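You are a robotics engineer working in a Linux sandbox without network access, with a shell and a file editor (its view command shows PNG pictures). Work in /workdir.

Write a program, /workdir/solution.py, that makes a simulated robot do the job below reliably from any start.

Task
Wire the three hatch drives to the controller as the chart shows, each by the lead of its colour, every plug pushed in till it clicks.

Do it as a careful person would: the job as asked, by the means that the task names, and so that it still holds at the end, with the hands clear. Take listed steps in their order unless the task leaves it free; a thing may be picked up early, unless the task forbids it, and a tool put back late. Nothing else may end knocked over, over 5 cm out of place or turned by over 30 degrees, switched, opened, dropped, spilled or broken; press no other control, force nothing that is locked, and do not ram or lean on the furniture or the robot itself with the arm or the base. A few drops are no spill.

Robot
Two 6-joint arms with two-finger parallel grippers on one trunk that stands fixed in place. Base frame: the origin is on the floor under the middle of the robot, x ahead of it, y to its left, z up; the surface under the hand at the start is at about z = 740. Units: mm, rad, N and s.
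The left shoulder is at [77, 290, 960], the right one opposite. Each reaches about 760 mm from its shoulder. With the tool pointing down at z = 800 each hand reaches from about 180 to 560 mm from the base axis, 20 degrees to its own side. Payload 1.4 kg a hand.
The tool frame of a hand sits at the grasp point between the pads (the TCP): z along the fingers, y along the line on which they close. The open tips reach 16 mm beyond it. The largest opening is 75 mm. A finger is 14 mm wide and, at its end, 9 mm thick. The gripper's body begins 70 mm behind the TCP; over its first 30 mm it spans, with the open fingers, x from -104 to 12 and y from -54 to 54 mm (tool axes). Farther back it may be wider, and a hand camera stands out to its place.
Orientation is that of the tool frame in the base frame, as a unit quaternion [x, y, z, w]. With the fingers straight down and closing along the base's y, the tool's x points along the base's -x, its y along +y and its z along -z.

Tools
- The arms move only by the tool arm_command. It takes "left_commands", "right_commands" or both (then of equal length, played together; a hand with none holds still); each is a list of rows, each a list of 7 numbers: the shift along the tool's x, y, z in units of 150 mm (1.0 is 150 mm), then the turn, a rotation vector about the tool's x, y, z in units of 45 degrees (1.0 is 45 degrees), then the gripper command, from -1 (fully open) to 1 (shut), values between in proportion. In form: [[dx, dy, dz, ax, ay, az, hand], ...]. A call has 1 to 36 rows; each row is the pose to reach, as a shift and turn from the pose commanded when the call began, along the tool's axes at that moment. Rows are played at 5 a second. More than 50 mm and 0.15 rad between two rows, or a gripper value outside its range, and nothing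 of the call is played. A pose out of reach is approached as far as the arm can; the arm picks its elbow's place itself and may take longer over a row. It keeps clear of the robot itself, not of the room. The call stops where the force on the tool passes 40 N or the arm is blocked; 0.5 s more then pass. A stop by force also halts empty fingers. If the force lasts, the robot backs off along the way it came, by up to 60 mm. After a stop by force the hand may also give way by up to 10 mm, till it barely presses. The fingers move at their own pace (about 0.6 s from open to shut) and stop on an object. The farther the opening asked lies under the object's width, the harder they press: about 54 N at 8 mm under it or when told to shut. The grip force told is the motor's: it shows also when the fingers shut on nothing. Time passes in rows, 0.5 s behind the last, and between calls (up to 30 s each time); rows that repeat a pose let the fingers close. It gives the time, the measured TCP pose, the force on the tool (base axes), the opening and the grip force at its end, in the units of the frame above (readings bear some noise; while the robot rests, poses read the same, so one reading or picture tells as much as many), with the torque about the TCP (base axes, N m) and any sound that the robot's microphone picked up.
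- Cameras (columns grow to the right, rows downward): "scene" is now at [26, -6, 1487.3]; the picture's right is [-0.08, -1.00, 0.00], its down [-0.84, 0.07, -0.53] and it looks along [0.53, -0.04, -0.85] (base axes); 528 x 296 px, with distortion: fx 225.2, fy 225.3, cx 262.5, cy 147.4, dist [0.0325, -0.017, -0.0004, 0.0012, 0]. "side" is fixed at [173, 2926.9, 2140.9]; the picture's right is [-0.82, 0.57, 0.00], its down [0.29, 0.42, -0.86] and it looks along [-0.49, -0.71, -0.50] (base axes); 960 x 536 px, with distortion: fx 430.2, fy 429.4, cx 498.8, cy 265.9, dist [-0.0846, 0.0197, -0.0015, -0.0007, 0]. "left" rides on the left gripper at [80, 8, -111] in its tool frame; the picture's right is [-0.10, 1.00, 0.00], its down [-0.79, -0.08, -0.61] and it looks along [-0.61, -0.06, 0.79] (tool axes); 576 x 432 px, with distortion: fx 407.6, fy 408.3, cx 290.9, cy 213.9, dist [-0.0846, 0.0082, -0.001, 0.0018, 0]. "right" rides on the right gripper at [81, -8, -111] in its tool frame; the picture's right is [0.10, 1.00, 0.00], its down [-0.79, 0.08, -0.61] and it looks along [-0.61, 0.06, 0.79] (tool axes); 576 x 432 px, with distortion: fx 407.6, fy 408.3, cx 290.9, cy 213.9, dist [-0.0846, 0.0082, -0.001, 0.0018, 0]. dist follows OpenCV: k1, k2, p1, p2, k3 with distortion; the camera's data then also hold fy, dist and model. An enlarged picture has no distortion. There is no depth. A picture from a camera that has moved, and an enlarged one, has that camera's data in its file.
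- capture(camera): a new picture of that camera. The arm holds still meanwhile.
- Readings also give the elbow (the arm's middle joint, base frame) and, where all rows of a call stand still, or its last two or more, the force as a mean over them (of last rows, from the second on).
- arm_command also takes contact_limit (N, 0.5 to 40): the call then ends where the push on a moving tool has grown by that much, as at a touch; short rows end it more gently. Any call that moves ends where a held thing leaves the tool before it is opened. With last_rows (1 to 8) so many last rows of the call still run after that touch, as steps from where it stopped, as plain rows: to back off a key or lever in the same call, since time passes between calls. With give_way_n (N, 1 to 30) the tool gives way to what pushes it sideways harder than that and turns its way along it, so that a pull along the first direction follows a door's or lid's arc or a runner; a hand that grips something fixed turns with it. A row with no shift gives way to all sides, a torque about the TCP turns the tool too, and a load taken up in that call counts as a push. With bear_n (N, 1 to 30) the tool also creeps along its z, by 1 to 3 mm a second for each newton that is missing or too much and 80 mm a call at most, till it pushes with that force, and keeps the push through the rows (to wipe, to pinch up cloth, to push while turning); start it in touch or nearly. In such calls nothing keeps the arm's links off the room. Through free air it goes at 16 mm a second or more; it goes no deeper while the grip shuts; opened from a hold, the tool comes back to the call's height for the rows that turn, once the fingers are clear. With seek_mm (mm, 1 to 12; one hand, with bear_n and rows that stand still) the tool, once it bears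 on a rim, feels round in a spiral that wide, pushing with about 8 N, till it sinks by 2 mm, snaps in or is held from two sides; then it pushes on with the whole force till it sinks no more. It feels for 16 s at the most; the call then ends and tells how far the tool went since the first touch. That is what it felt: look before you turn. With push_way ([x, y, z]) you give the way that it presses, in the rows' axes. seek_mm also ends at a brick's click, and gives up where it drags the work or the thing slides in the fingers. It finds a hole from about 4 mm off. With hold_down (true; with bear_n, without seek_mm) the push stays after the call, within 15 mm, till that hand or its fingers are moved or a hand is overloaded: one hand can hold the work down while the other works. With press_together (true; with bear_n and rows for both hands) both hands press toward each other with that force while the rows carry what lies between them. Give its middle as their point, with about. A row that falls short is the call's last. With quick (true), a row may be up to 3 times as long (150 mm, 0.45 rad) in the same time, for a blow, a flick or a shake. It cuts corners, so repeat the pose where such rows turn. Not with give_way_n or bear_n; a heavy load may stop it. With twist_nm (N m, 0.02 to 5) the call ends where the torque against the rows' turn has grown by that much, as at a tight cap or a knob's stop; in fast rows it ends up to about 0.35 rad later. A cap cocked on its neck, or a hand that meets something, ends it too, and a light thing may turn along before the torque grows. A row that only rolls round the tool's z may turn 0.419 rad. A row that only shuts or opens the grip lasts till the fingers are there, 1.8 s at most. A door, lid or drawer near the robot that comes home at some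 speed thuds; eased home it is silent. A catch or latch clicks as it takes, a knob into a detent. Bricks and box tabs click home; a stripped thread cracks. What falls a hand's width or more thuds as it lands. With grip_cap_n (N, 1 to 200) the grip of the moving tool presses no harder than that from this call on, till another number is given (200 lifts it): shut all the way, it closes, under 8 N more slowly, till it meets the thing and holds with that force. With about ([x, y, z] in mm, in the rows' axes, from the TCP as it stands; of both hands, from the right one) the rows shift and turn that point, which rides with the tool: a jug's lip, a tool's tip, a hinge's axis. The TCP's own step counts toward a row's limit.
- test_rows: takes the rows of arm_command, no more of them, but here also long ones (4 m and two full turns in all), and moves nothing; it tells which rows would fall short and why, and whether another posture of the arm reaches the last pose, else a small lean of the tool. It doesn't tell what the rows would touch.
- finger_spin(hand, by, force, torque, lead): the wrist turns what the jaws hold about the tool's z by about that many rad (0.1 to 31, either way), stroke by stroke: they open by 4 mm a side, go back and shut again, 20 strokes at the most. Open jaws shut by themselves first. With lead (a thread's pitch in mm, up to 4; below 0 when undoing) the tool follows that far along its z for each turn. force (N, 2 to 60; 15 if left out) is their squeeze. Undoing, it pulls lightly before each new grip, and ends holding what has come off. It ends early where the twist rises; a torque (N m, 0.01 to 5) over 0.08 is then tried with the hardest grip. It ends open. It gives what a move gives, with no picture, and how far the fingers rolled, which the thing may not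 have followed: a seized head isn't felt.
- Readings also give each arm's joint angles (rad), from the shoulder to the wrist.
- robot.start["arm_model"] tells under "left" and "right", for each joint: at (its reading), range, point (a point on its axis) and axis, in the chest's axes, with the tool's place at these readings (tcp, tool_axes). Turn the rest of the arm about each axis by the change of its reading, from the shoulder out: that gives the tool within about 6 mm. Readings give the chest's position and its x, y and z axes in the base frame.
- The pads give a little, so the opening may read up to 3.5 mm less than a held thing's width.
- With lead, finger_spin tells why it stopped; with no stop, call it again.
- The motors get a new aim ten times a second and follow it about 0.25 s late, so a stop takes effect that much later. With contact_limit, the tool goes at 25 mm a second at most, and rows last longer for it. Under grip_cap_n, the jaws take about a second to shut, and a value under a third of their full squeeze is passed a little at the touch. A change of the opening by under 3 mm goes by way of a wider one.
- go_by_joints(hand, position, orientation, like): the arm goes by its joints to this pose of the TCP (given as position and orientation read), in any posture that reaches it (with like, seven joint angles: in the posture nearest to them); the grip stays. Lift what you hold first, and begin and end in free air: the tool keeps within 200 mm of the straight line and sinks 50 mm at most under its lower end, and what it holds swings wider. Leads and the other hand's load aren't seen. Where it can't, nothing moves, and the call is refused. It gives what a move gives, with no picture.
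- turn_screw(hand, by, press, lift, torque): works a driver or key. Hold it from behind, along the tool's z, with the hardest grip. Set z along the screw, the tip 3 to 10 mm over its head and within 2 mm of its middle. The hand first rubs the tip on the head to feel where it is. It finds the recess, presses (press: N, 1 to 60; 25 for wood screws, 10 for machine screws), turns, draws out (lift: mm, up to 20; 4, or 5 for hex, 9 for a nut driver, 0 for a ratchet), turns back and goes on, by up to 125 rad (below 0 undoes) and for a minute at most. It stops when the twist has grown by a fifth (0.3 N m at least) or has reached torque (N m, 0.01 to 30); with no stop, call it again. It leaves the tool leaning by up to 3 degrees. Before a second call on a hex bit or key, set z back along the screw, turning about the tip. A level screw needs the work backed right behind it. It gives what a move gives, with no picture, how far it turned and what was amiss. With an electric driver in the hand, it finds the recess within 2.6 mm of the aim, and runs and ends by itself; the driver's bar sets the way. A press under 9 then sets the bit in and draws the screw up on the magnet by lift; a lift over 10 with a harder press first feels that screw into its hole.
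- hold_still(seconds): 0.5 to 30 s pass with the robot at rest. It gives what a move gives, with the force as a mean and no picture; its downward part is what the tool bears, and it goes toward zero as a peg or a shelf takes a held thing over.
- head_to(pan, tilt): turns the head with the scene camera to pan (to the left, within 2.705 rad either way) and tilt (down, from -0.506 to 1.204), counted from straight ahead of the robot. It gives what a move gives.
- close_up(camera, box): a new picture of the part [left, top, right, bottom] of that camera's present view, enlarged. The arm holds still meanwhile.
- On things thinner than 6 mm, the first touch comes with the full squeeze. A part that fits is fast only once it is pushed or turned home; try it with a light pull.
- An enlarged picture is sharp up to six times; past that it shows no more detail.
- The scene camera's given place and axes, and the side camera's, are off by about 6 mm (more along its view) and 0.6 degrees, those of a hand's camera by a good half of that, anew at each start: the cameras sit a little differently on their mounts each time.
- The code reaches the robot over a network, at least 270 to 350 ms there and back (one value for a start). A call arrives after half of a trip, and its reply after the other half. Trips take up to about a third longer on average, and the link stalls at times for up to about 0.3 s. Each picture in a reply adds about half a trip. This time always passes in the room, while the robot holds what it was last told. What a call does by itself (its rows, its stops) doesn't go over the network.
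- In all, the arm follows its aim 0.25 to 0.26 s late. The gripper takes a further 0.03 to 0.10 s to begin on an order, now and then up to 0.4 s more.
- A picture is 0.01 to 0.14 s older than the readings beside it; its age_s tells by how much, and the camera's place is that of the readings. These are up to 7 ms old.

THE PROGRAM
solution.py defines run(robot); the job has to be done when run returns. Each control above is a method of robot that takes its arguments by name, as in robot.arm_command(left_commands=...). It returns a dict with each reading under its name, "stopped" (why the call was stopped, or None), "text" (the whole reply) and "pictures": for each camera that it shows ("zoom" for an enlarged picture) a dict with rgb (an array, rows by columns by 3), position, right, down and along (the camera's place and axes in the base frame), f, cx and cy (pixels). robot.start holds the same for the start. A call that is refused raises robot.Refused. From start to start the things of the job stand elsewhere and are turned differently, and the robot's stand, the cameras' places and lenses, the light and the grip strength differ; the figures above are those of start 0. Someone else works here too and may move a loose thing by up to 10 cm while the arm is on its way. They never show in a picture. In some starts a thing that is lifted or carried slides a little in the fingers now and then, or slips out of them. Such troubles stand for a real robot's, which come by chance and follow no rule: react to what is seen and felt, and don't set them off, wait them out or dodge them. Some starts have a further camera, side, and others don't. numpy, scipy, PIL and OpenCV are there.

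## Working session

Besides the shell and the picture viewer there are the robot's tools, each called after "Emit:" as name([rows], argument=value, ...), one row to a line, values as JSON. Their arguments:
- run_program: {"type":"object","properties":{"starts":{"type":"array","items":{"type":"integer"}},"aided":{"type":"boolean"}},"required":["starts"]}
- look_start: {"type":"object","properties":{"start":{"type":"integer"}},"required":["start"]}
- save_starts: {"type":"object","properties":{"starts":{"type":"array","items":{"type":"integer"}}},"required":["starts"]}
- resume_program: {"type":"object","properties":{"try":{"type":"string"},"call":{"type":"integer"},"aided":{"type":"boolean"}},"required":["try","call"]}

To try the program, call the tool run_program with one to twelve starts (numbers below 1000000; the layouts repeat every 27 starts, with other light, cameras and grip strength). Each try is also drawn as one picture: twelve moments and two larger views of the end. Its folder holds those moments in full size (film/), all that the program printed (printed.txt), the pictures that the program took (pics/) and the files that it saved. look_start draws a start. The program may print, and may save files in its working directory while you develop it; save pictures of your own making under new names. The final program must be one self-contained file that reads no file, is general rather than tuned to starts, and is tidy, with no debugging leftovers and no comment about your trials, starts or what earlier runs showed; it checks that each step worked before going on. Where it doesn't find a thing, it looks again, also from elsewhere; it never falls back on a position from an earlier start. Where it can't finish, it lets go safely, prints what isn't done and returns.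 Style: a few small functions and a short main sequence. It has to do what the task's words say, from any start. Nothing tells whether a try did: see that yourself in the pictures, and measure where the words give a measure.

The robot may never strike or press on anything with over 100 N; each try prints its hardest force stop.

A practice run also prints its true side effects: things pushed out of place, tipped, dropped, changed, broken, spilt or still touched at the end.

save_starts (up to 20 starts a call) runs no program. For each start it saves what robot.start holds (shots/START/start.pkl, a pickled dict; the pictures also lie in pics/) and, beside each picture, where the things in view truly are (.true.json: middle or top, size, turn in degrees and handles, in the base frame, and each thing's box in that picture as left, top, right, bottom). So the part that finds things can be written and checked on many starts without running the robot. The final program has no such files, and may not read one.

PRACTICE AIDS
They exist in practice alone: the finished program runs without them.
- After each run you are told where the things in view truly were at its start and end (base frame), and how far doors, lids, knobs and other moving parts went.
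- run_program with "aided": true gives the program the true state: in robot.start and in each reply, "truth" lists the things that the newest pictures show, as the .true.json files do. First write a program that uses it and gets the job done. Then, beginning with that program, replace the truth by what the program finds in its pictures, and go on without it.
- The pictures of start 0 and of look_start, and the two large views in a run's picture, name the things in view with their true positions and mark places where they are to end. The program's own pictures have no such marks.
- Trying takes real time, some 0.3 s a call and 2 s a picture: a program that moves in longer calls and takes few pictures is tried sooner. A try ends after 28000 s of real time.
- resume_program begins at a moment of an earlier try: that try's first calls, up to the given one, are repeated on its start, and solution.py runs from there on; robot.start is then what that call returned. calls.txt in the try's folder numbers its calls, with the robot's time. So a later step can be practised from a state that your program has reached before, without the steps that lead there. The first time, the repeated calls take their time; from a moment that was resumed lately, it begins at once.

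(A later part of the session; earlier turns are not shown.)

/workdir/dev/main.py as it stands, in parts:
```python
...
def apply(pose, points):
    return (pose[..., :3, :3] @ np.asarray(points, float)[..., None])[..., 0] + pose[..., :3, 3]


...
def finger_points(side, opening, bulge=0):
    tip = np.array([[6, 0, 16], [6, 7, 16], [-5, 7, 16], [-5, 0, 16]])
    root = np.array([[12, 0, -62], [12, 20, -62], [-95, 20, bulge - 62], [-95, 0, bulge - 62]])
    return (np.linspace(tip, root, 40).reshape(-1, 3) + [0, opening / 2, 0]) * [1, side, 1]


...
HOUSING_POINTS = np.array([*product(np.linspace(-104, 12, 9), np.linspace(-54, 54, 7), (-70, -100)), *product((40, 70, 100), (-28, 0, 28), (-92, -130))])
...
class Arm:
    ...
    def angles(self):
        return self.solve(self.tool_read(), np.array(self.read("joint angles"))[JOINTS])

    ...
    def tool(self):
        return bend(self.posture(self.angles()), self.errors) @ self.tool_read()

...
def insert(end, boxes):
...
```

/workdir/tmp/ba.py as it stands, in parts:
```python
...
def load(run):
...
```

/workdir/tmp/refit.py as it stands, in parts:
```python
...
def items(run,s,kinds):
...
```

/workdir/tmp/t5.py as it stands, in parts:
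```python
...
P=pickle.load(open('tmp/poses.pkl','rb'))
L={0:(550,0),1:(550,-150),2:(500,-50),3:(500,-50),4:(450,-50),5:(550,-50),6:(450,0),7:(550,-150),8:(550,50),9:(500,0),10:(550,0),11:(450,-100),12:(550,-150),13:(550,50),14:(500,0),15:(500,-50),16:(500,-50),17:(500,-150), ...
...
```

View /workdir/tmp/body.png

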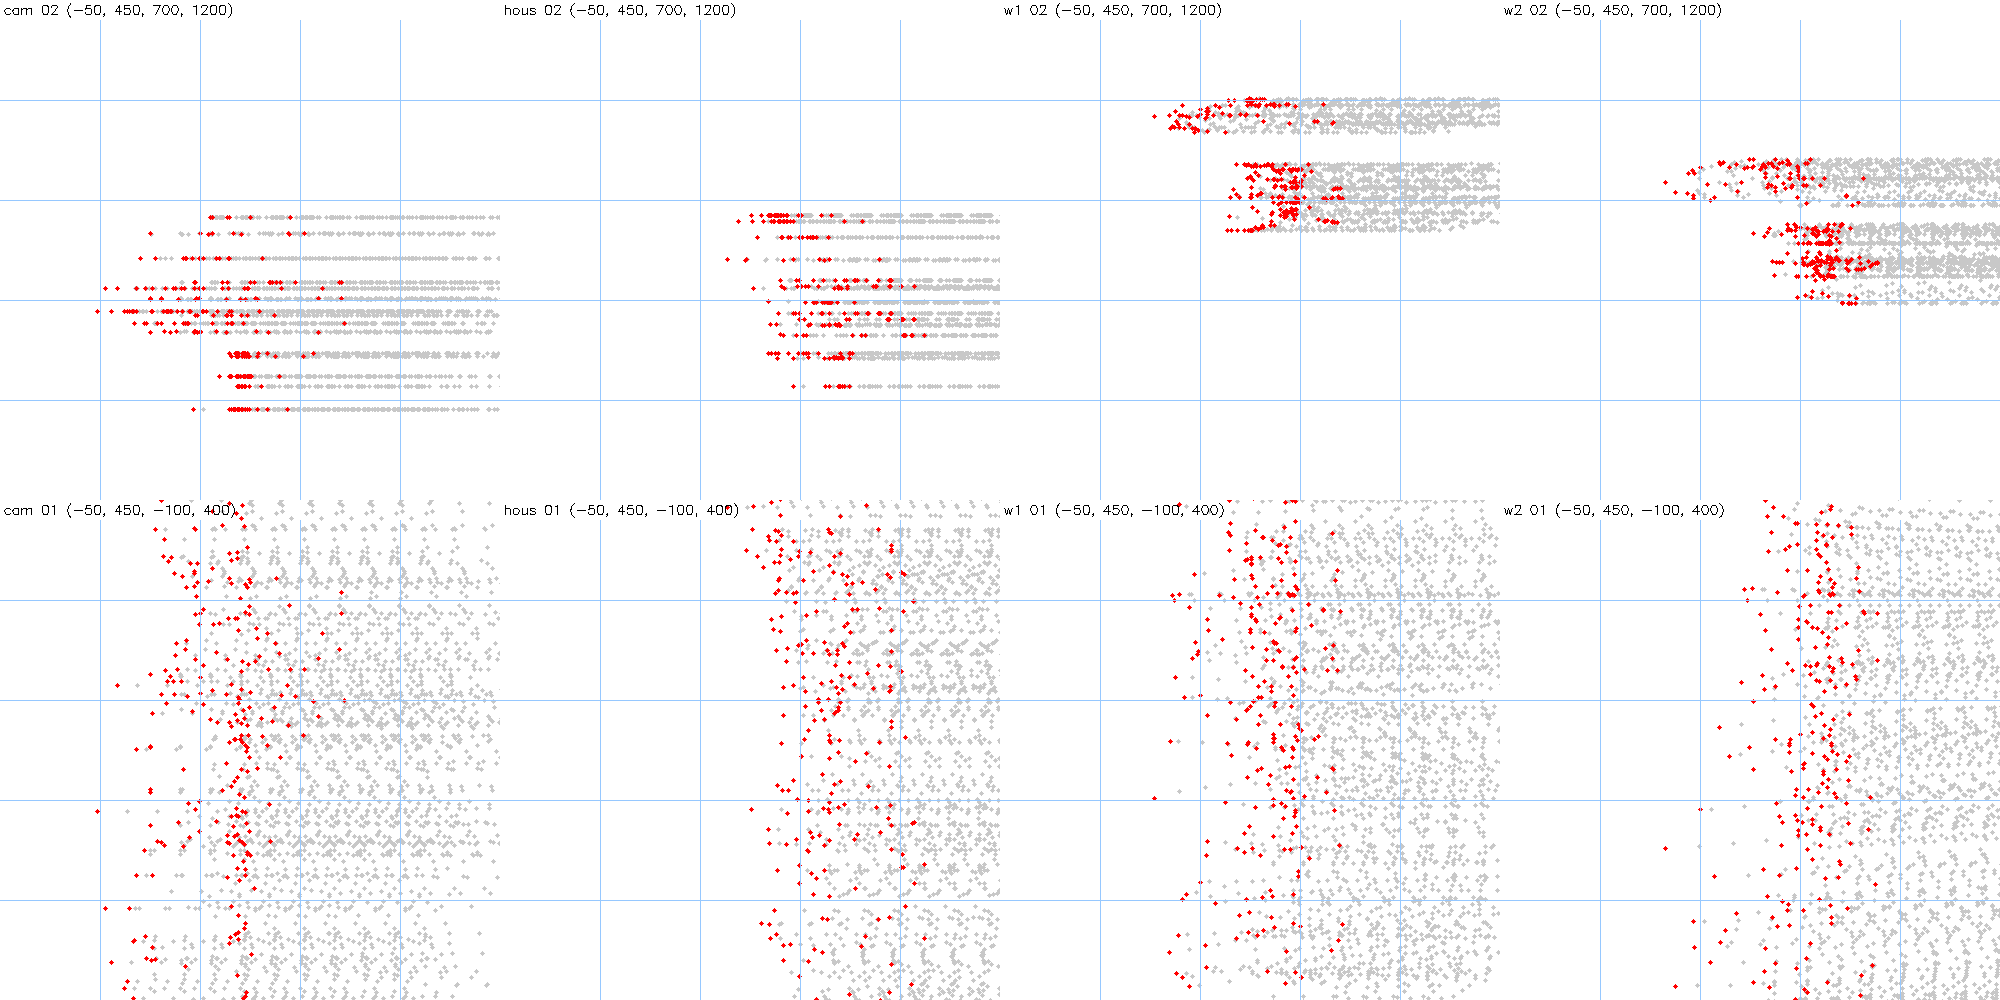

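```bash
cd /workdir; cat > tmp/body3.py <<'E'
import sys,pickle; sys.path.insert(0,'dev')
from main import *
D,free=pickle.load(open('tmp/body.pkl','rb'))
np.set_printoptions(precision=1,suppress=True,linewidth=200)
def rule(p,sg):
    pts=apply(p.tool,[[80,0,-111],[-100,0,-85],[0,0,0]])
    low=min(max(q[0]-200,(q[2]-845)*2.5+q[0]-200) for q in pts)
    fold=norm(p.pivots[3]-p.pivots[1])
    return low,fold
for sg,y,z,yaw,pitch,p,x in D:
    low,fold=rule(p,sg)
    if low>5:
        f=lambda v:(v*[1,sg,1]).round().astype(int)
        print(int(low),int(fold),'|',int(x),int(y),z,int(yaw),pitch,'el',f(p.pivots[2]),'w1',f(p.pivots[3]),'w2',f(p.pivots[4]),'cam',f(apply(p.tool,[80,0,-111])),p.angles.round(1))
print(p.pivots[:2])
E
python3 tmp/body3.py | sort -n -k2 | head -150
```

```text
[[  60.2 -299.9  919. ]
 [  79.3 -294.   959.9]]
22 120 | 220 264 855 -36 40 el [-123  285 1127] w1 [ 122  305 1073] w2 [ 195  311 1032] cam [114 344 889] [-0.1 -0.9  2.9  0.6  1.1 -0.6]
27 121 | 220 252 855 -40 40 el [-122  300 1130] w1 [ 124  300 1073] w2 [ 197  300 1032] cam [119 338 889] [ 0.  -0.9  2.9  0.5  1.1 -0.6]
30 123 | 230 266 855 -34 40 el [-113  287 1139] w1 [ 130  305 1073] w2 [ 203  311 1032] cam [121 343 889] [-0.1 -0.8  2.9  0.5  1.2 -0.6]
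41 127 | 260 360 855 16 40 el [ -77  257 1167] w1 [ 144  326 1067] w2 [ 219  349 1036] cam [133 323 889] [-0.3 -0.7  2.9  0.2  1.6 -0. ]
44 129 | 220 230 855 -53 40 el [ -99  315 1153] w1 [ 140  292 1075] w2 [ 210  286 1030] cam [140 336 889] [ 0.1 -0.7  2.9  0.5  1.1 -0.7]
44 134 | 220 175 855 -59 40 el [ -61  360 1173] w1 [ 145  258 1071] w2 [ 212  224 1033] cam [153 290 889] [ 0.5 -0.6  2.9  0.3  1.2 -0.5]
26 137 | 250 216 855 0 40 el [ -44  374 1179] w1 [ 142  242 1072] w2 [ 203  199 1033] cam [117 218 889] [ 0.6 -0.6  2.8  0.3  1.9  0.5]
36 137 | 260 219 855 -4 40 el [ -47  363 1181] w1 [ 148  248 1070] w2 [ 214  210 1035] cam [128 231 889] [ 0.5 -0.6  2.8  0.2  1.9  0.4]
25 148 | 210 290 855 45 40 el [ -52  370 1176] w1 [ 147  246 1083] w2 [ 191  218 1018] cam [117 196 889] [ 0.6 -0.6  2.8  0.8  2.2  1.3]
11 151 | 230 149 855 -16 40 el [   1  377 1197] w1 [ 134  203 1072] w2 [ 180  144 1033] cam [103 187 889] [ 0.9 -0.5  2.8  0.2  2.   0.5]
14 152 | 190 192 855 -10 30 el [ -29  404 1172] w1 [ 126  223 1089] w2 [ 169  173 1037] cam [ 67 214 911] [ 0.9 -0.6  2.8  0.6  1.9  0.6]
34 153 | 210 222 855 -58 30 el [ -68  340 1174] w1 [ 158  269 1089] w2 [ 221  250 1037] cam [145 329 911] [ 0.3 -0.6  2.8  0.6  1.2 -0.7]
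34 153 | 210 309 855 46 30 el [ -78  328 1169] w1 [ 158  281 1092] w2 [ 216  269 1033] cam [124 219 911] [ 0.2 -0.7  2.8  0.7  2.   0.9]
29 156 | 230 191 790 90 -15 el [  88  296 1224] w1 [ 226  277 1013] w2 [268 271 941] cam [231 143 918] [0.1 0.  2.8 0.3 1.3 1.7]
29 156 | 230 306 790 -50 15 el [  49  299 1222] w1 [ 218  307 1035] w2 [269 309 968] cam [162 389 877] [-0.  -0.1  2.8  0.3  1.4 -0.9]
25 158 | 230 362 757 87 15 el [ 106  317 1222] w1 [ 223  359 1003] w2 [267 375 933] cam [225 256 844] [-0.3  0.1  2.8  0.2  1.8  1.2]
29 158 | 230 379 790 89 40 el [  79  301 1224] w1 [ 227  306 1020] w2 [269 308 947] cam [230 247 824] [-0.  -0.   2.8  0.4  2.3  1.5]
34 159 | 210 345 855 62 30 el [ -67  295 1179] w1 [ 169  305 1092] w2 [ 227  307 1032] cam [153 235 911] [-0.  -0.6  2.8  0.7  2.   1. ]
74 160 | 250 250 855 2 30 el [ -45  338 1189] w1 [ 172  260 1086] w2 [ 238  237 1040] cam [125 244 911] [ 0.3 -0.5  2.8  0.4  1.8  0.3]
29 161 | 230 313 790 -63 15 el [  54  299 1223] w1 [ 222  313 1036] w2 [269 317 966] cam [183 408 877] [-0.1 -0.1  2.7  0.4  1.3 -1.2]
29 162 | 230 245 790 -62 15 el [  57  301 1223] w1 [ 217  250 1035] w2 [267 234 969] cam [181 340 877] [ 0.3 -0.1  2.7  0.3  1.4 -0.8]
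28 164 | 240 252 790 97 -15 el [  95  308 1223] w1 [ 231  337 1013] w2 [268 345 938] cam [246 204 918] [-0.2  0.1  2.7  0.4  1.3  1.5]
45 165 | 220 287 855 -61 40 el [ -30  263 1196] w1 [ 179  350 1084] w2 [ 221  367 1014] cam [157 404 889] [-0.4 -0.5  2.7  0.8  0.9 -1.4]
7 166 | 210 276 757 41 0 el [ 124  302 1220] w1 [243 306 997] w2 [282 307 923] cam [151 223 868] [-0.   0.2  2.7  0.2  1.6  0.7]
8 166 | 210 260 757 42 0 el [ 125  296 1220] w1 [242 290 997] w2 [282 288 923] cam [151 206 868] [0.1 0.2 2.7 0.2 1.6 0.8]
29 167 | 230 240 757 83 -15 el [ 151  313 1214] w1 [245 326 980] w2 [279 331 904] cam [224 192 885] [-0.1  0.3  2.7  0.2  1.3  1.3]
29 167 | 230 309 757 82 0 el [ 123  319 1220] w1 [236 353 997] w2 [274 365 923] cam [219 230 868] [-0.3  0.2  2.7  0.2  1.6  1.1]
34 167 | 210 148 855 -40 30 el [  -4  368 1198] w1 [ 150  204 1085] w2 [ 199  153 1041] cam [115 229 911] [ 0.8 -0.4  2.7  0.3  1.6  0.1]
94 167 | 270 306 855 14 30 el [ -36  303 1197] w1 [ 190  296 1086] w2 [ 261  294 1040] cam [149 275 911] [ 0.  -0.5  2.7  0.4  1.7  0.2]
11 168 | 240 297 790 -75 30 el [  72  303 1224] w1 [ 228  341 1030] w2 [267 351 956] cam [209 419 846] [-0.2 -0.   2.7  0.4  1.  -1.6]
19 168 | 220 341 757 -56 0 el [ 126  302 1220] w1 [244 304 997] w2 [284 305 923] cam [176 408 868] [-0.   0.2  2.7  0.2  1.6 -1. ]
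20 170 | 240 143 790 -79 30 el [  79  288 1224] w1 [ 209  203 1025] w2 [263 168 971] cam [217 266 846] [ 0.6  0.   2.7  0.   1.2 -0.7]
29 170 | 230 346 757 93 40 el [ 144  287 1216] w1 [246 272 986] w2 [272 268 906] cam [237 214 791] [0.2 0.2 2.7 0.4 2.3 1.8]
45 170 | 220 302 855 -59 40 el [ -17  259 1201] w1 [ 180  364 1085] w2 [ 218  384 1012] cam [152 416 889] [-0.5 -0.4  2.7  0.8  0.9 -1.5]
7 170 | 230 234 757 77 15 el [ 115  279 1221] w1 [ 233  233 1003] w2 [267 220 927] cam [207 131 844] [0.4 0.1 2.7 0.3 1.8 1.7]
14 172 | 220 186 790 -37 15 el [  69  294 1224] w1 [ 204  198 1033] w2 [251 165 972] cam [136 251 877] [ 0.6 -0.   2.7  0.2  1.6 -0. ]
39 173 | 240 270 757 97 15 el [ 121  290 1221] w1 [ 246  269 1003] w2 [279 263 926] cam [254 165 844] [0.2 0.2 2.7 0.4 1.8 1.9]
45 173 | 220 269 855 -72 40 el [ -18  278 1204] w1 [ 196  339 1085] w2 [ 236  351 1012] cam [179 396 889] [-0.3 -0.4  2.7  0.8  0.9 -1.5]
24 174 | 200 322 855 -27 15 el [ -48  282 1190] w1 [ 184  320 1099] w2 [ 238  329 1035] cam [106 371 942] [-0.2 -0.5  2.7  0.8  1.4 -0.6]
27 174 | 250 319 757 103 0 el [ 126  323 1219] w1 [240 362 997] w2 [277 375 923] cam [268 242 868] [-0.3  0.2  2.7  0.3  1.6  1.5]
49 174 | 250 261 790 103 0 el [  78  300 1224] w1 [ 240  304 1030] w2 [279 305 956] cam [269 184 901] [-0.  -0.   2.7  0.5  1.6  1.8]
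29 175 | 230 225 790 81 -15 el [ 107  303 1222] w1 [ 248  311 1013] w2 [283 313 937] cam [222 178 918] [-0.1  0.1  2.7  0.4  1.3  1.4]
24 176 | 270 294 790 114 -15 el [ 104  318 1222] w1 [ 234  372 1013] w2 [271 388 940] cam [290 250 918] [-0.4  0.1  2.7  0.3  1.3  1.6]
45 178 | 220 375 855 85 40 el [ -13  298 1207] w1 [ 208  303 1084] w2 [ 253  304 1014] cam [209 244 889] [-0.  -0.4  2.7  0.7  2.3  1.4]
14 181 | 190 373 855 -20 15 el [ -24  252 1197] w1 [ 178  367 1100] w2 [ 223  393 1034] cam [ 90 410 942] [-0.5 -0.5  2.7  0.8  1.4 -0.9]
29 181 | 210 353 855 -47 40 el [  14  251 1209] w1 [ 164  411 1084] w2 [ 187  436 1008] cam [120 451 889] [-0.8 -0.3  2.7  0.9  0.9 -1.7]
34 181 | 210 121 855 -51 30 el [  16  353 1208] w1 [ 158  185 1085] w2 [ 204  130 1041] cam [132 218 911] [ 0.9 -0.3  2.7  0.3  1.6 -0. ]
45 181 | 220 298 855 66 40 el [   1  331 1209] w1 [ 195  230 1084] w2 [ 226  213 1008] cam [168 177 889] [ 0.5 -0.3  2.7  0.9  2.3  1.7]
35 182 | 210 342 855 -52 30 el [ -12  253 1202] w1 [ 180  377 1095] w2 [ 216  400 1023] cam [135 442 911] [-0.6 -0.4  2.7  0.8  1.  -1.5]
7 182 | 240 318 757 -75 40 el [ 142  345 1213] w1 [235 397 985] w2 [256 409 904] cam [207 447 791] [-0.5  0.3  2.7  0.4  0.9 -1.9]
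34 185 | 210 285 855 57 15 el [ -30  309 1200] w1 [ 201  286 1101] w2 [ 249  281 1032] cam [154 196 942] [ 0.1 -0.4  2.6  0.8  1.8  1.1]
44 185 | 220 302 855 115 0 el [ -17  277 1204] w1 [ 201  342 1095] w2 [ 239  353 1021] cam [254 230 966] [-0.3 -0.4  2.6  0.9  1.6  1.7]
34 186 | 210 344 855 66 15 el [ -24  275 1201] w1 [ 198  341 1100] w2 [ 247  355 1034] cam [167 248 942] [-0.3 -0.4  2.6  0.7  1.8  0.8]
44 186 | 220 324 855 37 15 el [ -25  287 1202] w1 [ 203  321 1099] w2 [ 258  329 1036] cam [136 259 942] [-0.1 -0.4  2.6  0.7  1.7  0.5]
29 187 | 230 143 790 77 -15 el [ 113  279 1221] w1 [ 246  228 1013] w2 [286 212 941] cam [219  96 918] [0.4 0.1 2.6 0.3 1.3 1.7]
44 187 | 220 252 855 103 0 el [ -17  302 1205] w1 [ 210  295 1095] w2 [ 249  294 1021] cam [239 175 966] [ 0.  -0.4  2.6  0.9  1.6  1.8]
54 187 | 230 277 855 103 -15 el [  18  283 1216] w1 [ 214  362 1078] w2 [ 247  376 1003] cam [241 231 983] [-0.4 -0.3  2.6  0.8  1.3  1.4]
17 188 | 240 285 757 80 40 el [ 147  255 1212] w1 [244 204 984] w2 [261 195 903] cam [217 154 791] [0.5 0.3 2.6 0.5 2.2 2. ]
35 190 | 210 278 855 73 15 el [ -21  312 1203] w1 [ 207  279 1101] w2 [ 249  272 1029] cam [179 177 942] [ 0.1 -0.4  2.6  0.9  1.8  1.4]
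44 190 | 220 246 855 -38 15 el [ -15  325 1205] w1 [ 202  253 1099] w2 [ 256  235 1037] cam [137 312 942] [ 0.3 -0.4  2.6  0.7  1.5 -0.3]
50 194 | 250 295 790 114 15 el [  91  299 1224] w1 [ 259  295 1036] w2 [289 294 957] cam [295 200 877] [0.  0.  2.6 0.6 1.8 2. ]
9 194 | 210 351 790 36 0 el [  96  315 1223] w1 [ 245  378 1030] w2 [281 394 956] cam [146 304 901] [-0.4  0.1  2.6  0.5  1.6  0.2]
35 195 | 210 322 855 -75 30 el [   4  273 1211] w1 [ 206  370 1095] w2 [ 234  383 1017] cam [178 443 911] [-0.4 -0.3  2.6  1.   1.1 -1.8]
39 195 | 240 320 790 100 30 el [ 101  295 1223] w1 [ 261  275 1029] w2 [287 272 949] cam [263 198 846] [0.1 0.1 2.6 0.6 2.1 1.9]
35 196 | 210 269 855 91 15 el [  -9  314 1208] w1 [ 214  268 1101] w2 [ 249  261 1025] cam [213 163 942] [ 0.2 -0.4  2.6  1.   1.8  1.8]
29 197 | 230 106 790 78 -15 el [ 117  267 1220] w1 [ 241  194 1013] w2 [281 170 943] cam [220  59 918] [0.5 0.2 2.6 0.3 1.3 1.9]
35 199 | 210 288 855 84 30 el [  10  320 1213] w1 [ 217  239 1094] w2 [ 242  229 1015] cam [199 164 911] [ 0.4 -0.3  2.6  1.   2.1  1.9]
59 200 | 260 360 790 113 0 el [ 100  322 1223] w1 [ 242  400 1030] w2 [277 419 956] cam [292 287 901] [-0.5  0.1  2.6  0.5  1.6  1.5]
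35 201 | 210 327 855 100 30 el [   9  305 1214] w1 [ 230  281 1094] w2 [ 257  278 1015] cam [232 204 911] [ 0.1 -0.3  2.6  1.   2.1  1.9]
16 202 | 220 137 790 -38 15 el [  89  270 1223] w1 [ 206  152 1033] w2 [246 111 972] cam [137 204 877] [0.8 0.1 2.6 0.2 1.6 0.1]
21 205 | 270 350 790 115 -15 el [ 118  343 1219] w1 [ 236  430 1013] w2 [264 451 937] cam [291 307 918] [-0.6  0.2  2.6  0.4  1.3  1.4]
11 207 | 240 59 757 -76 30 el [ 128  221 1210] w1 [208 129 989] w2 [253  77 941] cam [212 181 813] [ 0.9  0.3  2.6 -0.2  1.3 -0.4]
34 208 | 210 178 855 -67 15 el [  23  331 1215] w1 [ 197  189 1099] w2 [ 240  155 1036] cam [169 276 942] [ 0.7 -0.3  2.6  0.6  1.4 -0.5]
34 208 | 210 180 855 -72 15 el [  22  330 1215] w1 [ 197  191 1099] w2 [ 240  157 1036] cam [178 281 942] [ 0.7 -0.3  2.6  0.6  1.4 -0.6]
9 209 | 210 171 757 46 -15 el [ 171  264 1206] w1 [278 230 980] w2 [307 221 902] cam [176 136 885] [0.3 0.4 2.5 0.3 1.3 1.1]
19 212 | 220 138 757 48 0 el [ 141  245 1212] w1 [249 171 997] w2 [282 149 923] cam [166  79 868] [0.6 0.3 2.5 0.3 1.6 1.4]
35 213 | 210 376 855 -63 30 el [  35  277 1218] w1 [ 198  424 1094] w2 [ 219  443 1015] cam [154 488 911] [-0.7 -0.2  2.5  1.   1.1 -1.9]
35 215 | 210 374 855 119 30 el [  31  294 1219] w1 [ 245  338 1094] w2 [ 270  343 1014] cam [272 267 911] [-0.2 -0.2  2.5  1.   2.1  1.9]
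44 215 | 220 371 855 104 0 el [  34  280 1219] w1 [ 209  414 1095] w2 [ 240  438 1021] cam [240 294 966] [-0.7 -0.2  2.5  0.8  1.6  1.2]
29 217 | 230 194 757 -73 0 el [ 139  237 1211] w1 [243 153 997] w2 [273 128 923] cam [207 271 868] [ 0.7  0.3  2.5  0.3  1.6 -0.6]
29 217 | 230 215 790 -64 0 el [ 111  267 1221] w1 [ 249  176 1030] w2 [282 154 956] cam [196 288 901] [ 0.6  0.2  2.5  0.5  1.6 -0.5]
9 217 | 210 343 790 -39 -15 el [ 144  296 1216] w1 [ 291  288 1012] w2 [314 287 931] cam [173 375 918] [ 0.1  0.2  2.5  0.6  1.7 -0.6]
19 218 | 220 89 790 66 -15 el [ 128  253 1216] w1 [ 252  169 1013] w2 [287 145 941] cam [200  45 918] [0.6 0.2 2.5 0.3 1.3 1.8]
35 219 | 210 228 855 72 30 el [  42  315 1220] w1 [ 209  175 1093] w2 [ 226  161 1012] cam [173 109 911] [ 0.7 -0.2  2.5  1.   2.1  2. ]
34 220 | 210 257 855 -50 0 el [  37  310 1220] w1 [ 238  224 1095] w2 [ 274  208 1021] cam [159 319 966] [ 0.4 -0.2  2.5  0.8  1.6 -0.5]
35 220 | 210 185 855 55 15 el [  34  320 1218] w1 [ 210  184 1101] w2 [ 241  161 1027] cam [149  98 942] [ 0.7 -0.2  2.5  0.9  1.8  1.6]
9 221 | 210 138 790 36 0 el [ 112  262 1220] w1 [ 245  164 1030] w2 [277 141 956] cam [146  91 901] [0.6 0.2 2.5 0.5 1.6 1.3]
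19 226 | 220 57 790 70 -15 el [ 128  242 1215] w1 [ 242  143 1013] w2 [278 112 943] cam [204  11 918] [0.7 0.3 2.5 0.3 1.3 2. ]
45 226 | 220 365 855 -78 30 el [  49  292 1222] w1 [ 224  419 1093] w2 [ 242  432 1012] cam [194 487 911] [-0.6 -0.1  2.5  1.   1.1 -2. ]
9 227 | 210 121 790 41 0 el [ 114  256 1219] w1 [ 243  151 1030] w2 [274 126 956] cam [150  69 901] [0.7 0.2 2.5 0.5 1.6 1.4]
9 230 | 210 100 757 48 -15 el [ 167  230 1201] w1 [269 163 980] w2 [300 143 905] cam [178  64 885] [0.6 0.4 2.5 0.3 1.3 1.4]
29 231 | 230 184 790 -73 0 el [ 115  252 1219] w1 [ 242  143 1030] w2 [272 117 956] cam [207 262 901] [ 0.7  0.2  2.5  0.5  1.6 -0.6]
30 234 | 230 369 790 86 -15 el [ 132  363 1213] w1 [ 246  464 1012] w2 [265 481 932] cam [227 322 918] [-0.7  0.3  2.4  0.6  1.4  0.8]
9 234 | 210 355 757 54 -15 el [ 172  370 1199] w1 [275 435 978] w2 [292 446 897] cam [182 316 885] [-0.6  0.4  2.4  0.5  1.5  0.4]
12 235 | 220 114 790 35 15 el [ 105  247 1219] w1 [ 218  116 1036] w2 [245  84 963] cam [133  53 877] [0.9 0.2 2.4 0.5 1.8 1.5]
29 235 | 230 138 790 70 15 el [ 110  252 1219] w1 [ 236  132 1036] w2 [258 111 958] cam [194  39 877] [0.8 0.2 2.4 0.6 1.8 2. ]
19 236 | 220 355 757 62 -15 el [ 171  373 1199] w1 [274 440 978] w2 [292 452 897] cam [197 312 885] [-0.6  0.4  2.4  0.5  1.4  0.5]
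54 236 | 230 288 855 1 0 el [  57  300 1223] w1 [ 274  290 1095] w2 [ 313  288 1021] cam [150 287 966] [ 0.  -0.1  2.4  0.8  1.6  0.1]
35 237 | 210 120 855 70 0 el [  58  302 1223] w1 [ 225  162 1095] w2 [ 255  136 1021] cam [183  45 966] [ 0.7 -0.1  2.4  0.8  1.6  1.9]
25 238 | 200 208 855 34 -15 el [  82  295 1224] w1 [ 283  254 1077] w2 [308 249 997] cam [160 180 983] [0.2 0.  2.4 0.9 1.4 0.8]
44 238 | 220 -13 855 -73 40 el [  77  270 1223] w1 [ 176   97 1068] w2 [ 214   30 1036] cam [182 114 889] [ 1.1  0.1  2.4 -0.   1.4 -0.2]
24 240 | 200 300 855 -39 -15 el [  85  293 1224] w1 [ 283  241 1076] w2 [303 236 995] cam [163 331 983] [ 0.3  0.   2.4  0.9  1.7 -0.4]
29 246 | 230 162 790 -72 0 el [ 121  240 1216] w1 [ 243  121 1030] w2 [271  93 956] cam [206 239 901] [ 0.8  0.2  2.4  0.5  1.6 -0.5]
34 247 | 210 107 855 -50 15 el [  64  296 1223] w1 [ 198  123 1099] w2 [ 233   77 1037] cam [143 189 942] [ 0.9 -0.1  2.4  0.6  1.6  0. ]
34 248 | 210 364 855 78 -15 el [  86  323 1223] w1 [ 239  459 1077] w2 [256 474 996] cam [200 317 983] [-0.7  0.1  2.4  0.9  1.4  0.6]
35 256 | 210 94 855 51 -15 el [  94  277 1223] w1 [ 265  160 1078] w2 [ 296  139 1003] cam [180  57 983] [0.6 0.1 2.3 0.7 1.3 1.5]
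19 260 | 220 138 790 -57 0 el [ 126  229 1213] w1 [ 244  101 1030] w2 [271  72 956] cam [176 205 901] [ 0.8  0.3  2.3  0.5  1.6 -0.2]
44 264 | 220 -42 855 -52 40 el [  83  245 1221] w1 [ 158   58 1068] w2 [ 187  -13 1036] cam [139  62 889] [1.2 0.2 2.3 0.  1.7 0.2]
9 264 | 210 205 790 -47 -15 el [ 155  228 1205] w1 [ 283  131 1011] w2 [298 119 929] cam [177 241 918] [ 0.6  0.4  2.3  0.7  1.6 -0.2]
34 274 | 210 144 855 -53 0 el [  89  269 1223] w1 [ 236  109 1095] w2 [ 263   80 1021] cam [163 209 966] [ 0.8  0.1  2.3  0.8  1.6 -0.1]
35 279 | 210 58 855 48 -15 el [ 109  258 1220] w1 [ 267  122 1078] w2 [ 297   97 1004] cam [178  22 983] [0.7 0.2 2.2 0.7 1.3 1.6]
11 281 | 210 102 855 35 40 el [  82  242 1221] w1 [ 156   44 1083] w2 [ 164   23 1002] cam [103  24 889] [1.2 0.2 2.2 1.  2.2 1.9]
34 282 | 210 56 855 -43 15 el [  85  260 1223] w1 [ 200   73 1099] w2 [ 230   25 1037] cam [134 130 942] [1.  0.1 2.2 0.6 1.6 0.2]
17 286 | 220 28 790 -39 15 el [ 117  202 1207] w1 [ 210   44 1034] w2 [239  -4 972] cam [139  96 877] [1.  0.4 2.2 0.3 1.7 0.3]
19 287 | 220 171 757 -53 -15 el [ 177  190 1183] w1 [284  90 978] w2 [298  76 896] cam [191 211 885] [ 0.8  0.6  2.2  0.6  1.6 -0.2]
29 301 | 230 90 790 -60 0 el [ 138  199 1201] w1 [ 252   53 1030] w2 [276  21 956] cam [190 160 901] [ 0.9  0.4  2.1  0.6  1.6 -0.1]
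24 305 | 200 -26 855 -24 30 el [  84  225 1217] w1 [ 151   18 1090] w2 [ 170  -43 1035] cam [ 86  25 911] [1.3 0.2 2.1 0.4 2.  0.8]
25 329 | 200 31 855 33 30 el [  92  208 1212] w1 [ 166   -3 1094] w2 [ 175  -30 1016] cam [ 96 -37 911] [1.2 0.3 2.  1.  2.1 1.9]
44 333 | 220 -76 855 -79 30 el [ 105  201 1208] w1 [ 197    0 1086] w2 [ 226  -64 1040] cam [197  46 911] [ 1.1  0.3  2.   0.3  1.4 -0.2]
34 339 | 210 52 855 -76 0 el [ 112  207 1209] w1 [ 220    9 1095] w2 [ 239  -25 1021] cam [192 130 966] [ 1.1  0.3  1.9  0.9  1.6 -0.3]
29 343 | 230 -34 790 -60 15 el [ 130  162 1187] w1 [ 221  -17 1034] w2 [247 -68 972] cam [178  57 877] [1.1 0.5 1.9 0.4 1.6 0. ]
34 344 | 210 8 855 45 15 el [ 109  206 1209] w1 [ 212    3 1101] w2 [ 228  -27 1024] cam [136 -67 942] [1.1 0.3 1.9 1.  1.8 1.9]
24 352 | 200 -11 855 26 15 el [ 107  196 1207] w1 [ 200  -13 1101] w2 [ 216  -48 1027] cam [105 -59 942] [1.2 0.4 1.9 0.9 1.8 1.6]
10 359 | 210 16 855 35 40 el [  96  170 1198] w1 [ 156  -45 1082] w2 [ 160  -62 1000] cam [102 -60 889] [1.3 0.4 1.8 1.1 2.2 2. ]
24 381 | 200 -125 855 -38 30 el [  98  156 1190] w1 [ 157  -67 1088] w2 [ 174 -132 1038] cam [102 -48 911] [1.3 0.5 1.7 0.5 1.9 0.6]
```

```bash
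cd /workdir; cat > tmp/body4.py <<'E'
import sys,pickle; sys.path.insert(0,'dev'); sys.path.insert(0,'tmp')
from main import *
D,free=pickle.load(open('tmp/body.pkl','rb'))
np.set_printoptions(precision=1,suppress=True,linewidth=200)
def ok(p,X=230,Q=2.6,C=200):
    c=apply(p.tool,[80,0,-111])
    return p.tool[0,3]>X and p.angles[2]<Q and c[0]+2*max(0,c[2]-850)>C
for sg,y,z,yaw,pitch,p,x in D:
    if ok(p):
        f=lambda v:(v*[1,sg,1]).round().astype(int)
        print(int(x),int(y),z,int(yaw),pitch,'el',f(p.pivots[2]),'w1',f(p.pivots[3]),'w2',f(p.pivots[4]),'cam',f(apply(p.tool,[80,0,-111])),p.angles.round(1))
print('free kept',np.mean([ok(p) for s,p in free]))
for s,p in free:
    if not ok(p) and p.tool[0,3]>285: print(p.tool[:3,3].round(),apply(p.tool,[80,0,-111]).round(),p.angles.round(1))
E
python3 tmp/body4.py | head -90; python3 - <<'E'
import sys; sys.path.insert(0,'/workdir/tmp'); sys.path.insert(0,'/workdir/dev')
import os; os.chdir('/workdir')
from t5 import L,P
import numpy as np
for s in range(27):
    f,y0=L[s]
    print(s,f,y0,' '.join(f"{k[0][0]}{k[1][0]}({v[0]-f:.0f},{v[1]-y0:.0f},{v[3]:.0f})" for k,v in P[s]['plugs'].items()))
E
```

```text
290 43 790 48 40 el [ 150  146 1171] w1 [ 250  -26 1017] w2 [260 -44 936] cam [201 -55 824] [1.  0.6 1.8 0.9 2.2 2. ]
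270 350 790 115 -15 el [ 118  343 1219] w1 [ 236  430 1013] w2 [264 451 937] cam [291 307 918] [-0.6  0.2  2.6  0.4  1.3  1.4]
230 369 790 86 -15 el [ 132  363 1213] w1 [ 246  464 1012] w2 [265 481 932] cam [227 322 918] [-0.7  0.3  2.4  0.6  1.4  0.8]
260 360 790 113 0 el [ 100  322 1223] w1 [ 242  400 1030] w2 [277 419 956] cam [292 287 901] [-0.5  0.1  2.6  0.5  1.6  1.5]
240 59 757 -76 30 el [ 128  221 1210] w1 [208 129 989] w2 [253  77 941] cam [212 181 813] [ 0.9  0.3  2.6 -0.2  1.3 -0.4]
free kept 0.8701754385964913
[ 390. -353.  757.] [ 258. -342.  791.] [-0.2  0.4  2.6 -0.6  1.5 -0.1]
[ 360. -353.  757.] [ 228. -342.  791.] [-0.2  0.3  2.7 -0.6  1.5 -0.1]
[ 330. -353.  757.] [ 198. -342.  791.] [-0.2  0.3  2.9 -0.7  1.5 -0.1]
[ 300. -306.  855.] [ 179. -275.  911.] [ 0.  -0.3  2.6  0.3  1.7  0.2]
[ 330. -232.  790.] [ 216. -282.  846.] [ 0.2  0.1  2.6 -0.1  1.5 -0.2]
[ 300. -232.  790.] [ 186. -282.  846.] [ 0.2 -0.   2.8 -0.1  1.5 -0.1]
[ 330. -361.  855.] [ 203. -323.  889.] [-0.2 -0.3  2.7  0.   1.6  0.1]
[ 300. -361.  855.] [ 173. -323.  889.] [-0.2 -0.4  2.8  0.1  1.6  0. ]
[300. 288. 790.] [223. 190. 846.] [0.2 0.1 2.6 0.2 2.  1.1]
[300.  63. 757.] [198.  32. 844.] [1.  0.8 1.6 0.5 1.7 0.7]
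[330. 216. 855.] [197. 218. 889.] [ 0.4 -0.2  2.7  0.   1.8  0.3]
[300. 216. 855.] [167. 218. 889.] [ 0.5 -0.3  2.7  0.1  1.9  0.4]
[330. 147. 790.] [198. 157. 824.] [1.2 1.  1.2 0.7 2.2 1.1]
[330. 378. 757.] [214. 441. 791.] [-0.5  0.3  2.6 -0.2  1.  -0.9]
[300. 378. 757.] [184. 442. 791.] [-0.6  0.3  2.7 -0.2  1.  -1. ]
[330. 220. 855.] [198. 231. 889.] [ 0.4 -0.2  2.7  0.   1.7  0.2]
[300. 220. 855.] [168. 231. 889.] [ 0.4 -0.4  2.8  0.1  1.8  0.3]
[300. -43. 757.] [195. -55. 844.] [0.8 0.6 2.1 0.3 1.7 0.7]
[ 300. -109.  790.] [ 221. -215.  824.] [ 0.6  0.2  2.7 -0.4  1.4 -0.3]
[ 300. -112.  790.] [ 185. -160.  846.] [ 0.7  0.2  2.5 -0.1  1.7  0.3]
[ 360. -330.  790.] [ 235. -373.  824.] [-0.2  0.2  2.7 -0.3  1.2 -0.5]
[ 330. -330.  790.] [ 205. -373.  824.] [-0.3  0.1  2.8 -0.3  1.2 -0.5]
[ 300. -230.  855.] [ 220. -336.  889.] [ 0.1 -0.3  2.7  0.3  1.1 -0.7]
[ 360. -168.  757.] [ 242. -228.  791.] [ 0.4  0.4  2.6 -0.6  1.5 -0.1]
[ 330. -168.  757.] [ 212. -228.  791.] [ 0.4  0.3  2.8 -0.6  1.6 -0. ]
[300. -80. 757.] [196. -58. 844.] [1.  0.9 1.5 0.6 1.8 0.8]
[ 330. -250.  790.] [ 239. -347.  824.] [-0.   0.1  2.7 -0.2  1.1 -0.7]
[ 300. -250.  790.] [ 209. -347.  824.] [-0.  -0.   2.8 -0.2  1.1 -0.7]
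[330. 179. 790.] [197. 179. 824.] [ 0.6  0.1  2.7 -0.3  1.9  0.4]
[ 300. -115.  757.] [195. -34. 791.] [ 1.1  0.7  1.9 -0.1  1.9  0.4]
[ 300. -291.  855.] [ 207. -196.  889.] [ 0.3 -0.2  2.6  0.4  2.2  1. ]
[ 300. -281.  757.] [ 225. -181.  813.] [0.3 0.2 2.6 0.  2.1 1.1]
[ 300. -175.  855.] [ 233. -290.  889.] [ 0.3 -0.2  2.6  0.2  1.1 -0.6]
[ 330. -225.  757.] [ 208. -174.  791.] [ 0.5  0.3  2.7 -0.4  2.1  0.7]
[330.  66. 757.] [198.  76. 791.] [1.1 0.8 1.7 0.3 2.2 1. ]
[ 300. -336.  790.] [ 199. -409.  846.] [-0.3  0.   2.7  0.1  1.2 -0.9]
[ 360. -251.  790.] [ 229. -269.  824.] [ 0.2  0.1  2.7 -0.4  1.6  0. ]
[ 330. -251.  790.] [ 199. -269.  824.] [ 0.2  0.   2.8 -0.4  1.6  0. ]
[300.   3. 757.] [189.  60. 813.] [ 0.9  0.5  2.2 -0.1  1.8  0.4]
[300.  98. 757.] [196. 119. 844.] [1.  0.9 1.3 0.8 1.8 1.2]
[ 300. -117.  790.] [ 196. -186.  846.] [ 0.7  0.2  2.6 -0.1  1.6  0.1]
[300.  34. 757.] [194.  28. 844.] [0.9 0.7 1.7 0.5 1.8 0.9]
[300. -79. 757.] [ 195. -160.  791.] [ 0.8  0.4  2.6 -0.6  1.6  0.1]
[330. 253. 855.] [229. 338. 889.] [ 0.  -0.2  2.6  0.1  1.1 -0.6]
[300. 253. 855.] [199. 338. 889.] [ 0.  -0.3  2.7  0.2  1.1 -0.6]
[300. -80. 757.] [195. -64. 844.] [1.  0.9 1.5 0.6 1.8 0.8]
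[330.  79. 757.] [200. 105. 791.] [ 0.8  0.4  2.5 -0.4  1.9  0.5]
[390. 274. 790.] [260. 302. 824.] [ 0.   0.2  2.6 -0.4  1.5 -0.1]
[360. 274. 790.] [230. 302. 824.] [ 0.   0.1  2.7 -0.4  1.5 -0.1]
[330. 274. 790.] [200. 302. 824.] [ 0.1  0.   2.8 -0.4  1.5 -0.1]
[330. 227. 790.] [218. 281. 846.] [ 0.2  0.1  2.6 -0.1  1.5 -0.2]
[300. 227. 790.] [188. 281. 846.] [ 0.3  0.   2.7 -0.1  1.5 -0.2]
[ 300. -202.  757.] [ 259. -320.  813.] [ 0.2  0.3  2.6 -0.   1.1 -0.9]
[300. -72. 757.] [189. -16. 813.] [1.1 0.7 1.9 0.1 1.9 0.5]
[300. 251. 855.] [175. 244. 911.] [ 0.3 -0.3  2.6  0.3  1.7  0.3]
[330. 303. 757.] [206. 316. 813.] [-0.   0.2  2.7 -0.3  1.5 -0.1]
[ 300. -226.  790.] [ 219. -321.  846.] [ 0.2  0.   2.7 -0.   1.2 -0.6]
[ 330. -341.  757.] [ 212. -382.  813.] [-0.2  0.3  2.7 -0.2  1.3 -0.5]
[ 300. -212.  757.] [ 197. -129.  791.] [0.6 0.3 2.6 0.  2.2 1.2]
[ 360. -357.  757.] [ 233. -395.  791.] [-0.3  0.3  2.7 -0.5  1.2 -0.5]
[ 330. -357.  757.] [ 203. -395.  791.] [-0.4  0.3  2.8 -0.5  1.2 -0.5]
[ 330. -264.  855.] [ 224. -344.  889.] [-0.  -0.2  2.6  0.1  1.2 -0.6]
[ 300. -264.  855.] [ 194. -344.  889.] [-0.  -0.4  2.7  0.2  1.2 -0.6]
[300. -95. 757.] [ 198. -123.  844.] [0.7 0.5 2.2 0.2 1.7 0.4]
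[330. 267. 855.] [221. 343. 889.] [-0.  -0.2  2.6  0.1  1.2 -0.5]
[300. 267. 855.] [191. 343. 889.] [-0.  -0.4  2.7  0.2  1.2 -0.5]
[330.  46. 757.] [200.  20. 791.] [0.9 0.6 2.2 0.1 2.2 1. ]
[ 300. -149.  855.] [ 173. -187.  889.] [ 0.7 -0.2  2.7  0.   1.8  0.3]
[300. 103. 757.] [191. 165. 813.] [ 0.7  0.3  2.5 -0.3  1.7  0.2]
[300. 132. 790.] [200.  45. 824.] [0.9 0.4 2.3 0.5 2.3 1.6]
[ 360. -349.  790.] [ 227. -347.  824.] [-0.2  0.1  2.7 -0.4  1.4 -0.2]
[ 330. -349.  790.] [ 197. -347.  824.] [-0.2  0.1  2.8 -0.4  1.4 -0.2]
[330. 304. 790.] [226. 387. 824.] [-0.2  0.1  2.7 -0.1  1.  -0.8]
[300. 304. 790.] [196. 387. 824.] [-0.3 -0.   2.8 -0.1  1.  -0.8]
[330. 125. 757.] [218. 196. 791.] [ 0.6  0.4  2.7 -0.6  1.6  0. ]
[300. 125. 757.] [188. 196. 791.] [ 0.7  0.3  2.8 -0.6  1.6  0.1]
[330. 303. 757.] [223. 239. 813.] [ 0.1  0.3  2.7 -0.2  1.9  0.6]
[300. 303. 757.] [193. 239. 813.] [ 0.1  0.2  2.8 -0.2  1.9  0.6]
[ 360. -358.  757.] [ 249. -285.  791.] [-0.1  0.3  2.7 -0.5  1.9  0.4]
[ 330. -358.  757.] [ 219. -285.  791.] [-0.1  0.3  2.8 -0.6  1.9  0.4]
[ 360. -380.  790.] [ 259. -293.  824.] [-0.1  0.2  2.6 -0.3  1.9  0.5]
[ 330. -380.  790.] [ 229. -293.  824.] [-0.1  0.1  2.8 -0.3  1.9  0.4]
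[ 300. -380.  790.] [ 199. -293.  824.] [-0.2 -0.   2.9 -0.3  1.9  0.4]
[ 300. -370.  855.] [ 182. -430.  889.] [-0.5 -0.2  2.6  0.3  1.  -0.9]
0 550 0 rl(-188,249,86) rr(-234,-357,265) yl(-173,387,102) yr(-33,-192,275) bl(-115,380,91) br(-81,-198,250)
1 550 -150 rl(-28,283,82) rr(-123,-314,270) yl(-137,401,83) yr(-209,-203,263) bl(-94,309,94) br(-60,-295,274)
2 500 -50 rl(-129,246,85) rr(-175,-331,240) yl(-220,292,101) yr(-130,-289,263) bl(-69,313,90) br(-70,-294,270)
3 500 -50 rl(-154,257,100) rr(-49,-333,278) yl(-225,342,nan) yr(-175,-263,274) bl(-46,331,78) br(-119,-267,267)
4 450 -50 rl(-114,259,80) rr(-225,-338,261) yl(-38,235,87) yr(-158,-356,258) bl(-70,366,87) br(-90,-207,238)
5 550 -50 rl(-152,404,93) rr(-123,-202,273) yl(-229,247,98) yr(-145,-354,276) bl(-100,347,86) br(-185,-242,266)
6 450 0 rl(-191,345,118) rr(-120,-249,272) yl(-137,459,92) yr(-165,-147,269) bl(-102,326,92) br(-64,-280,273)
7 550 -150 rl(-175,419,98) rr(-124,-180,278) yl(-233,287,93) yr(-198,-319,273) bl(-194,297,88) br(-134,-300,282)
8 550 50 rl(-175,410,102) rr(-141,-184,268) yl(-158,283,90) yr(-164,-311,280) bl(-55,399,89) br(-49,-209,272)
9 500 0 rl(-79,295,77) rr(-129,-309,267) yl(-117,386,99) yr(-34,-216,280) bl(-57,323,92) br(-44,-283,277)
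10 550 0 rl(-136,299,92) rr(-114,-308,274) yl(-126,453,85) yr(-196,-147,279) bl(-180,328,88) br(-171,-278,272)
11 450 -100 rl(-79,440,93) rr(-63,-163,266) yl(-178,238,84) bl(-40,317,89) br(-73,-264,240) yr(-224,-367,264)
12 550 -150 rl(-38,442,93) rr(-162,-126,257) yl(-185,246,94) yr(-160,-355,279) bl(-74,278,89) br(-194,-311,258)
13 550 50 rl(-137,253,103) rr(-169,-335,266) yl(-183,351,94) yr(-124,-252,275) bl(-46,324,90) br(-30,-283,271)
14 500 0 rl(-81,256,81) rr(-194,-325,264) yl(-137,357,77) yr(-138,-242,271) bl(-53,413,88) br(-23,-194,273)
15 500 -50 rl(-32,303,79) rr(-137,-291,254) yl(-94,232,74) bl(-171,272,97) br(-84,-323,272) yr(-222,-360,258)
16 500 -50 rl(-120,265,100) rr(-31,-332,278) yl(-190,293,100) yr(-96,-301,262) bl(-62,365,86) br(-177,-228,263)
17 500 -150 rl(-137,265,94) rr(-50,-335,278) yl(-203,418,89) yr(-214,-190,268) bl(-91,313,96) br(-176,-278,265)
18 550 -100 rl(-131,427,87) rr(-172,-172,289) yl(-223,280,94) yr(-155,-324,275) bl(-194,350,81) br(-126,-241,279)
19 450 50 rl(-94,270,96) rr(-84,-315,275) yr(-190,-192,274) bl(-161,391,97) br(-69,-203,273) yl(-214,415,95)
20 550 -150 rl(-158,279,64) rr(-110,-297,290) yl(-113,287,85) yr(-191,-312,264) bl(-82,394,92) br(-71,-213,272)
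21 500 -50 rl(-156,419,91) rr(-121,-189,277) yl(-226,265,94) yr(-176,-340,274) bl(-185,243,100) br(-124,-360,278)
22 550 -150 rl(-133,273,92) rr(-53,-323,272) yl(-185,276,91) yr(-165,-331,272) bl(-84,369,90) br(-84,-227,255)
23 450 -100 rl(-43,436,91) rr(-37,-172,271) yl(-119,359,88) yr(-111,-240,267) bl(-30,368,75) br(-172,-219,255)
24 450 -50 rl(-38,322,77) rr(-172,-271,256) yl(-114,422,80) yr(-218,-177,nan) bl(-91,342,88) br(-117,-263,266)
25 550 -150 rl(-168,337,93) rr(-130,-261,260) yl(-52,275,86) yr(-172,-320,260) bl(-106,424,87) br(-26,-177,277)
26 450 0 rl(-163,307,94) rr(-122,-299,273) bl(-94,245,97) br(-29,-359,276) yl(-210,268,nan) yr(-213,-340,271)
```

```bash
cd /workdir; cat > tmp/body5.py <<'E'
import sys,pickle; sys.path.insert(0,'dev'); sys.path.insert(0,'tmp')
from main import *
D,free=pickle.load(open('tmp/body.pkl','rb'))
np.set_printoptions(precision=1,suppress=True,linewidth=200)
for zb in (760,780,800,820,830,840,850,870):
    box=np.array([[[-500,-900,0],[0,900,zb]]])
    def xmin(p):
        pts=apply(p.tool,np.r_[finger_points(1,75,28),finger_points(-1,75,28),HOUSING_POINTS]); pts=pts[pts[:,2]<zb]
        return pts[:,0].min() if len(pts) else 999
    d=np.array([xmin(x[5]) for x in D]); f=np.array([xmin(p) for s,p in free])
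    print(zb,'D',np.percentile(d,[0,10,25,50,75,90,100]),'free',np.percentile(f,[0,.2,1,3]))
zb=820
for z0 in (757,790,855):
  for pit in (40,30,15,0,-15):
    r=sorted((int(yaw),int(x)) for sg,y,z,yaw,pitch,p,x in D if z==z0 and pitch==pit)
    print(z0,pit,' '.join(f'{a}:{b}' for a,b in r))
E
python3 tmp/body5.py
```

```text
760 D [160.2 182.  270.3 999.  999.  999.  999. ] free [165.4 172.1 191.4 225.9]
780 D [127.4 170.6 181.4 228.3 999.  999.  999. ] free [137.4 164.8 173.5 192.2]
800 D [106.  159.8 171.1 182.9 999.  999.  999. ] free [116.  155.3 167.2 179.8]
820 D [106.  156.2 165.9 174.7 999.  999.  999. ] free [116.  151.4 163.7 174.7]
830 D [106.  154.6 162.1 171.1 999.  999.  999. ] free [116.  148.2 162.  170.8]
840 D [106.  154.6 162.  168.6 175.7 184.4 262. ] free [116.  148.2 161.8 168.3]
850 D [ 78.  147.1 159.5 166.5 172.7 176.7 253.4] free [ 78.  108.1 144.3 164.6]
870 D [ 44.   98.  143.9 157.7 165.6 171.4 239.2] free [ 44.   76.  103.9 136.3]
757 40 -75:240 -65:240 -63:240 -57:250 -54:260 -37:290 -37:290 -32:300 -28:260 -27:310 -23:310 -19:310 -16:320 -11:320 -10:320 4:320 4:320 11:320 22:320 33:310 39:300 44:290 48:280 59:260 80:240 93:230
757 30 -76:240 -71:240 -48:270 -29:300 -27:300 -26:300 -18:310 -13:310 -11:310 -5:320 -2:320 17:310 30:300 52:270
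757 15 -69:230 -46:260 -41:260 -16:290 -15:290 -6:300 -3:300 28:290 28:290 29:290 31:290 54:260 71:230 77:230 87:230 97:240
757 0 -73:230 -56:220 -38:210 -34:210 -19:190 -4:180 -3:180 4:200 19:190 22:200 35:210 35:210 41:210 42:210 48:220 82:230 103:250
757 -15 -53:220 -22:190 28:190 40:200 46:210 48:210 54:210 62:220 83:230
790 40 -72:240 -64:240 -53:260 -52:250 -46:270 -41:280 -38:290 -19:320 -17:320 -11:320 -7:320 0:320 0:320 20:320 24:320 32:310 33:310 40:300 40:300 44:290 48:290 50:280 89:230
790 30 -79:240 -75:240 -70:240 -65:240 -64:240 -49:260 -49:260 -35:290 -33:290 -25:300 -23:300 -22:300 -19:310 -3:320 40:290 52:270 65:250 100:240
790 15 -63:230 -62:230 -60:230 -50:230 -39:220 -38:220 -37:220 -25:220 -20:210 -6:200 -2:190 3:230 12:200 15:210 35:220 70:230 114:250
790 0 -73:230 -72:230 -64:230 -60:230 -57:220 -7:180 2:180 6:180 11:190 12:190 26:200 36:210 36:210 41:210 103:250 113:260
790 -15 -47:210 -39:210 -22:190 -18:190 66:220 70:220 77:230 78:230 81:230 86:230 90:230 97:240 114:270 115:270
855 40 -73:220 -72:220 -61:220 -59:220 -59:220 -53:220 -52:220 -47:210 -40:220 -36:220 -34:230 -31:200 -28:200 -27:200 -22:200 -16:230 -4:260 0:180 0:250 14:190 16:260 18:200 24:200 28:200 35:210 35:210 45:210 66:220 85:220
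855 30 -79:220 -78:220 -75:210 -63:210 -58:210 -52:210 -51:210 -40:210 -38:200 -24:200 -10:190 0:180 2:250 14:270 33:200 46:210 62:210 72:210 84:210 100:210 119:210
855 15 -72:210 -67:210 -50:210 -43:210 -38:220 -27:200 -20:190 26:200 37:220 45:210 55:210 57:210 66:210 73:210 91:210
855 0 -76:210 -53:210 -50:210 1:230 3:180 70:210 103:220 104:220 115:220
855 -15 -39:200 34:200 48:210 51:210 78:210 103:230
```

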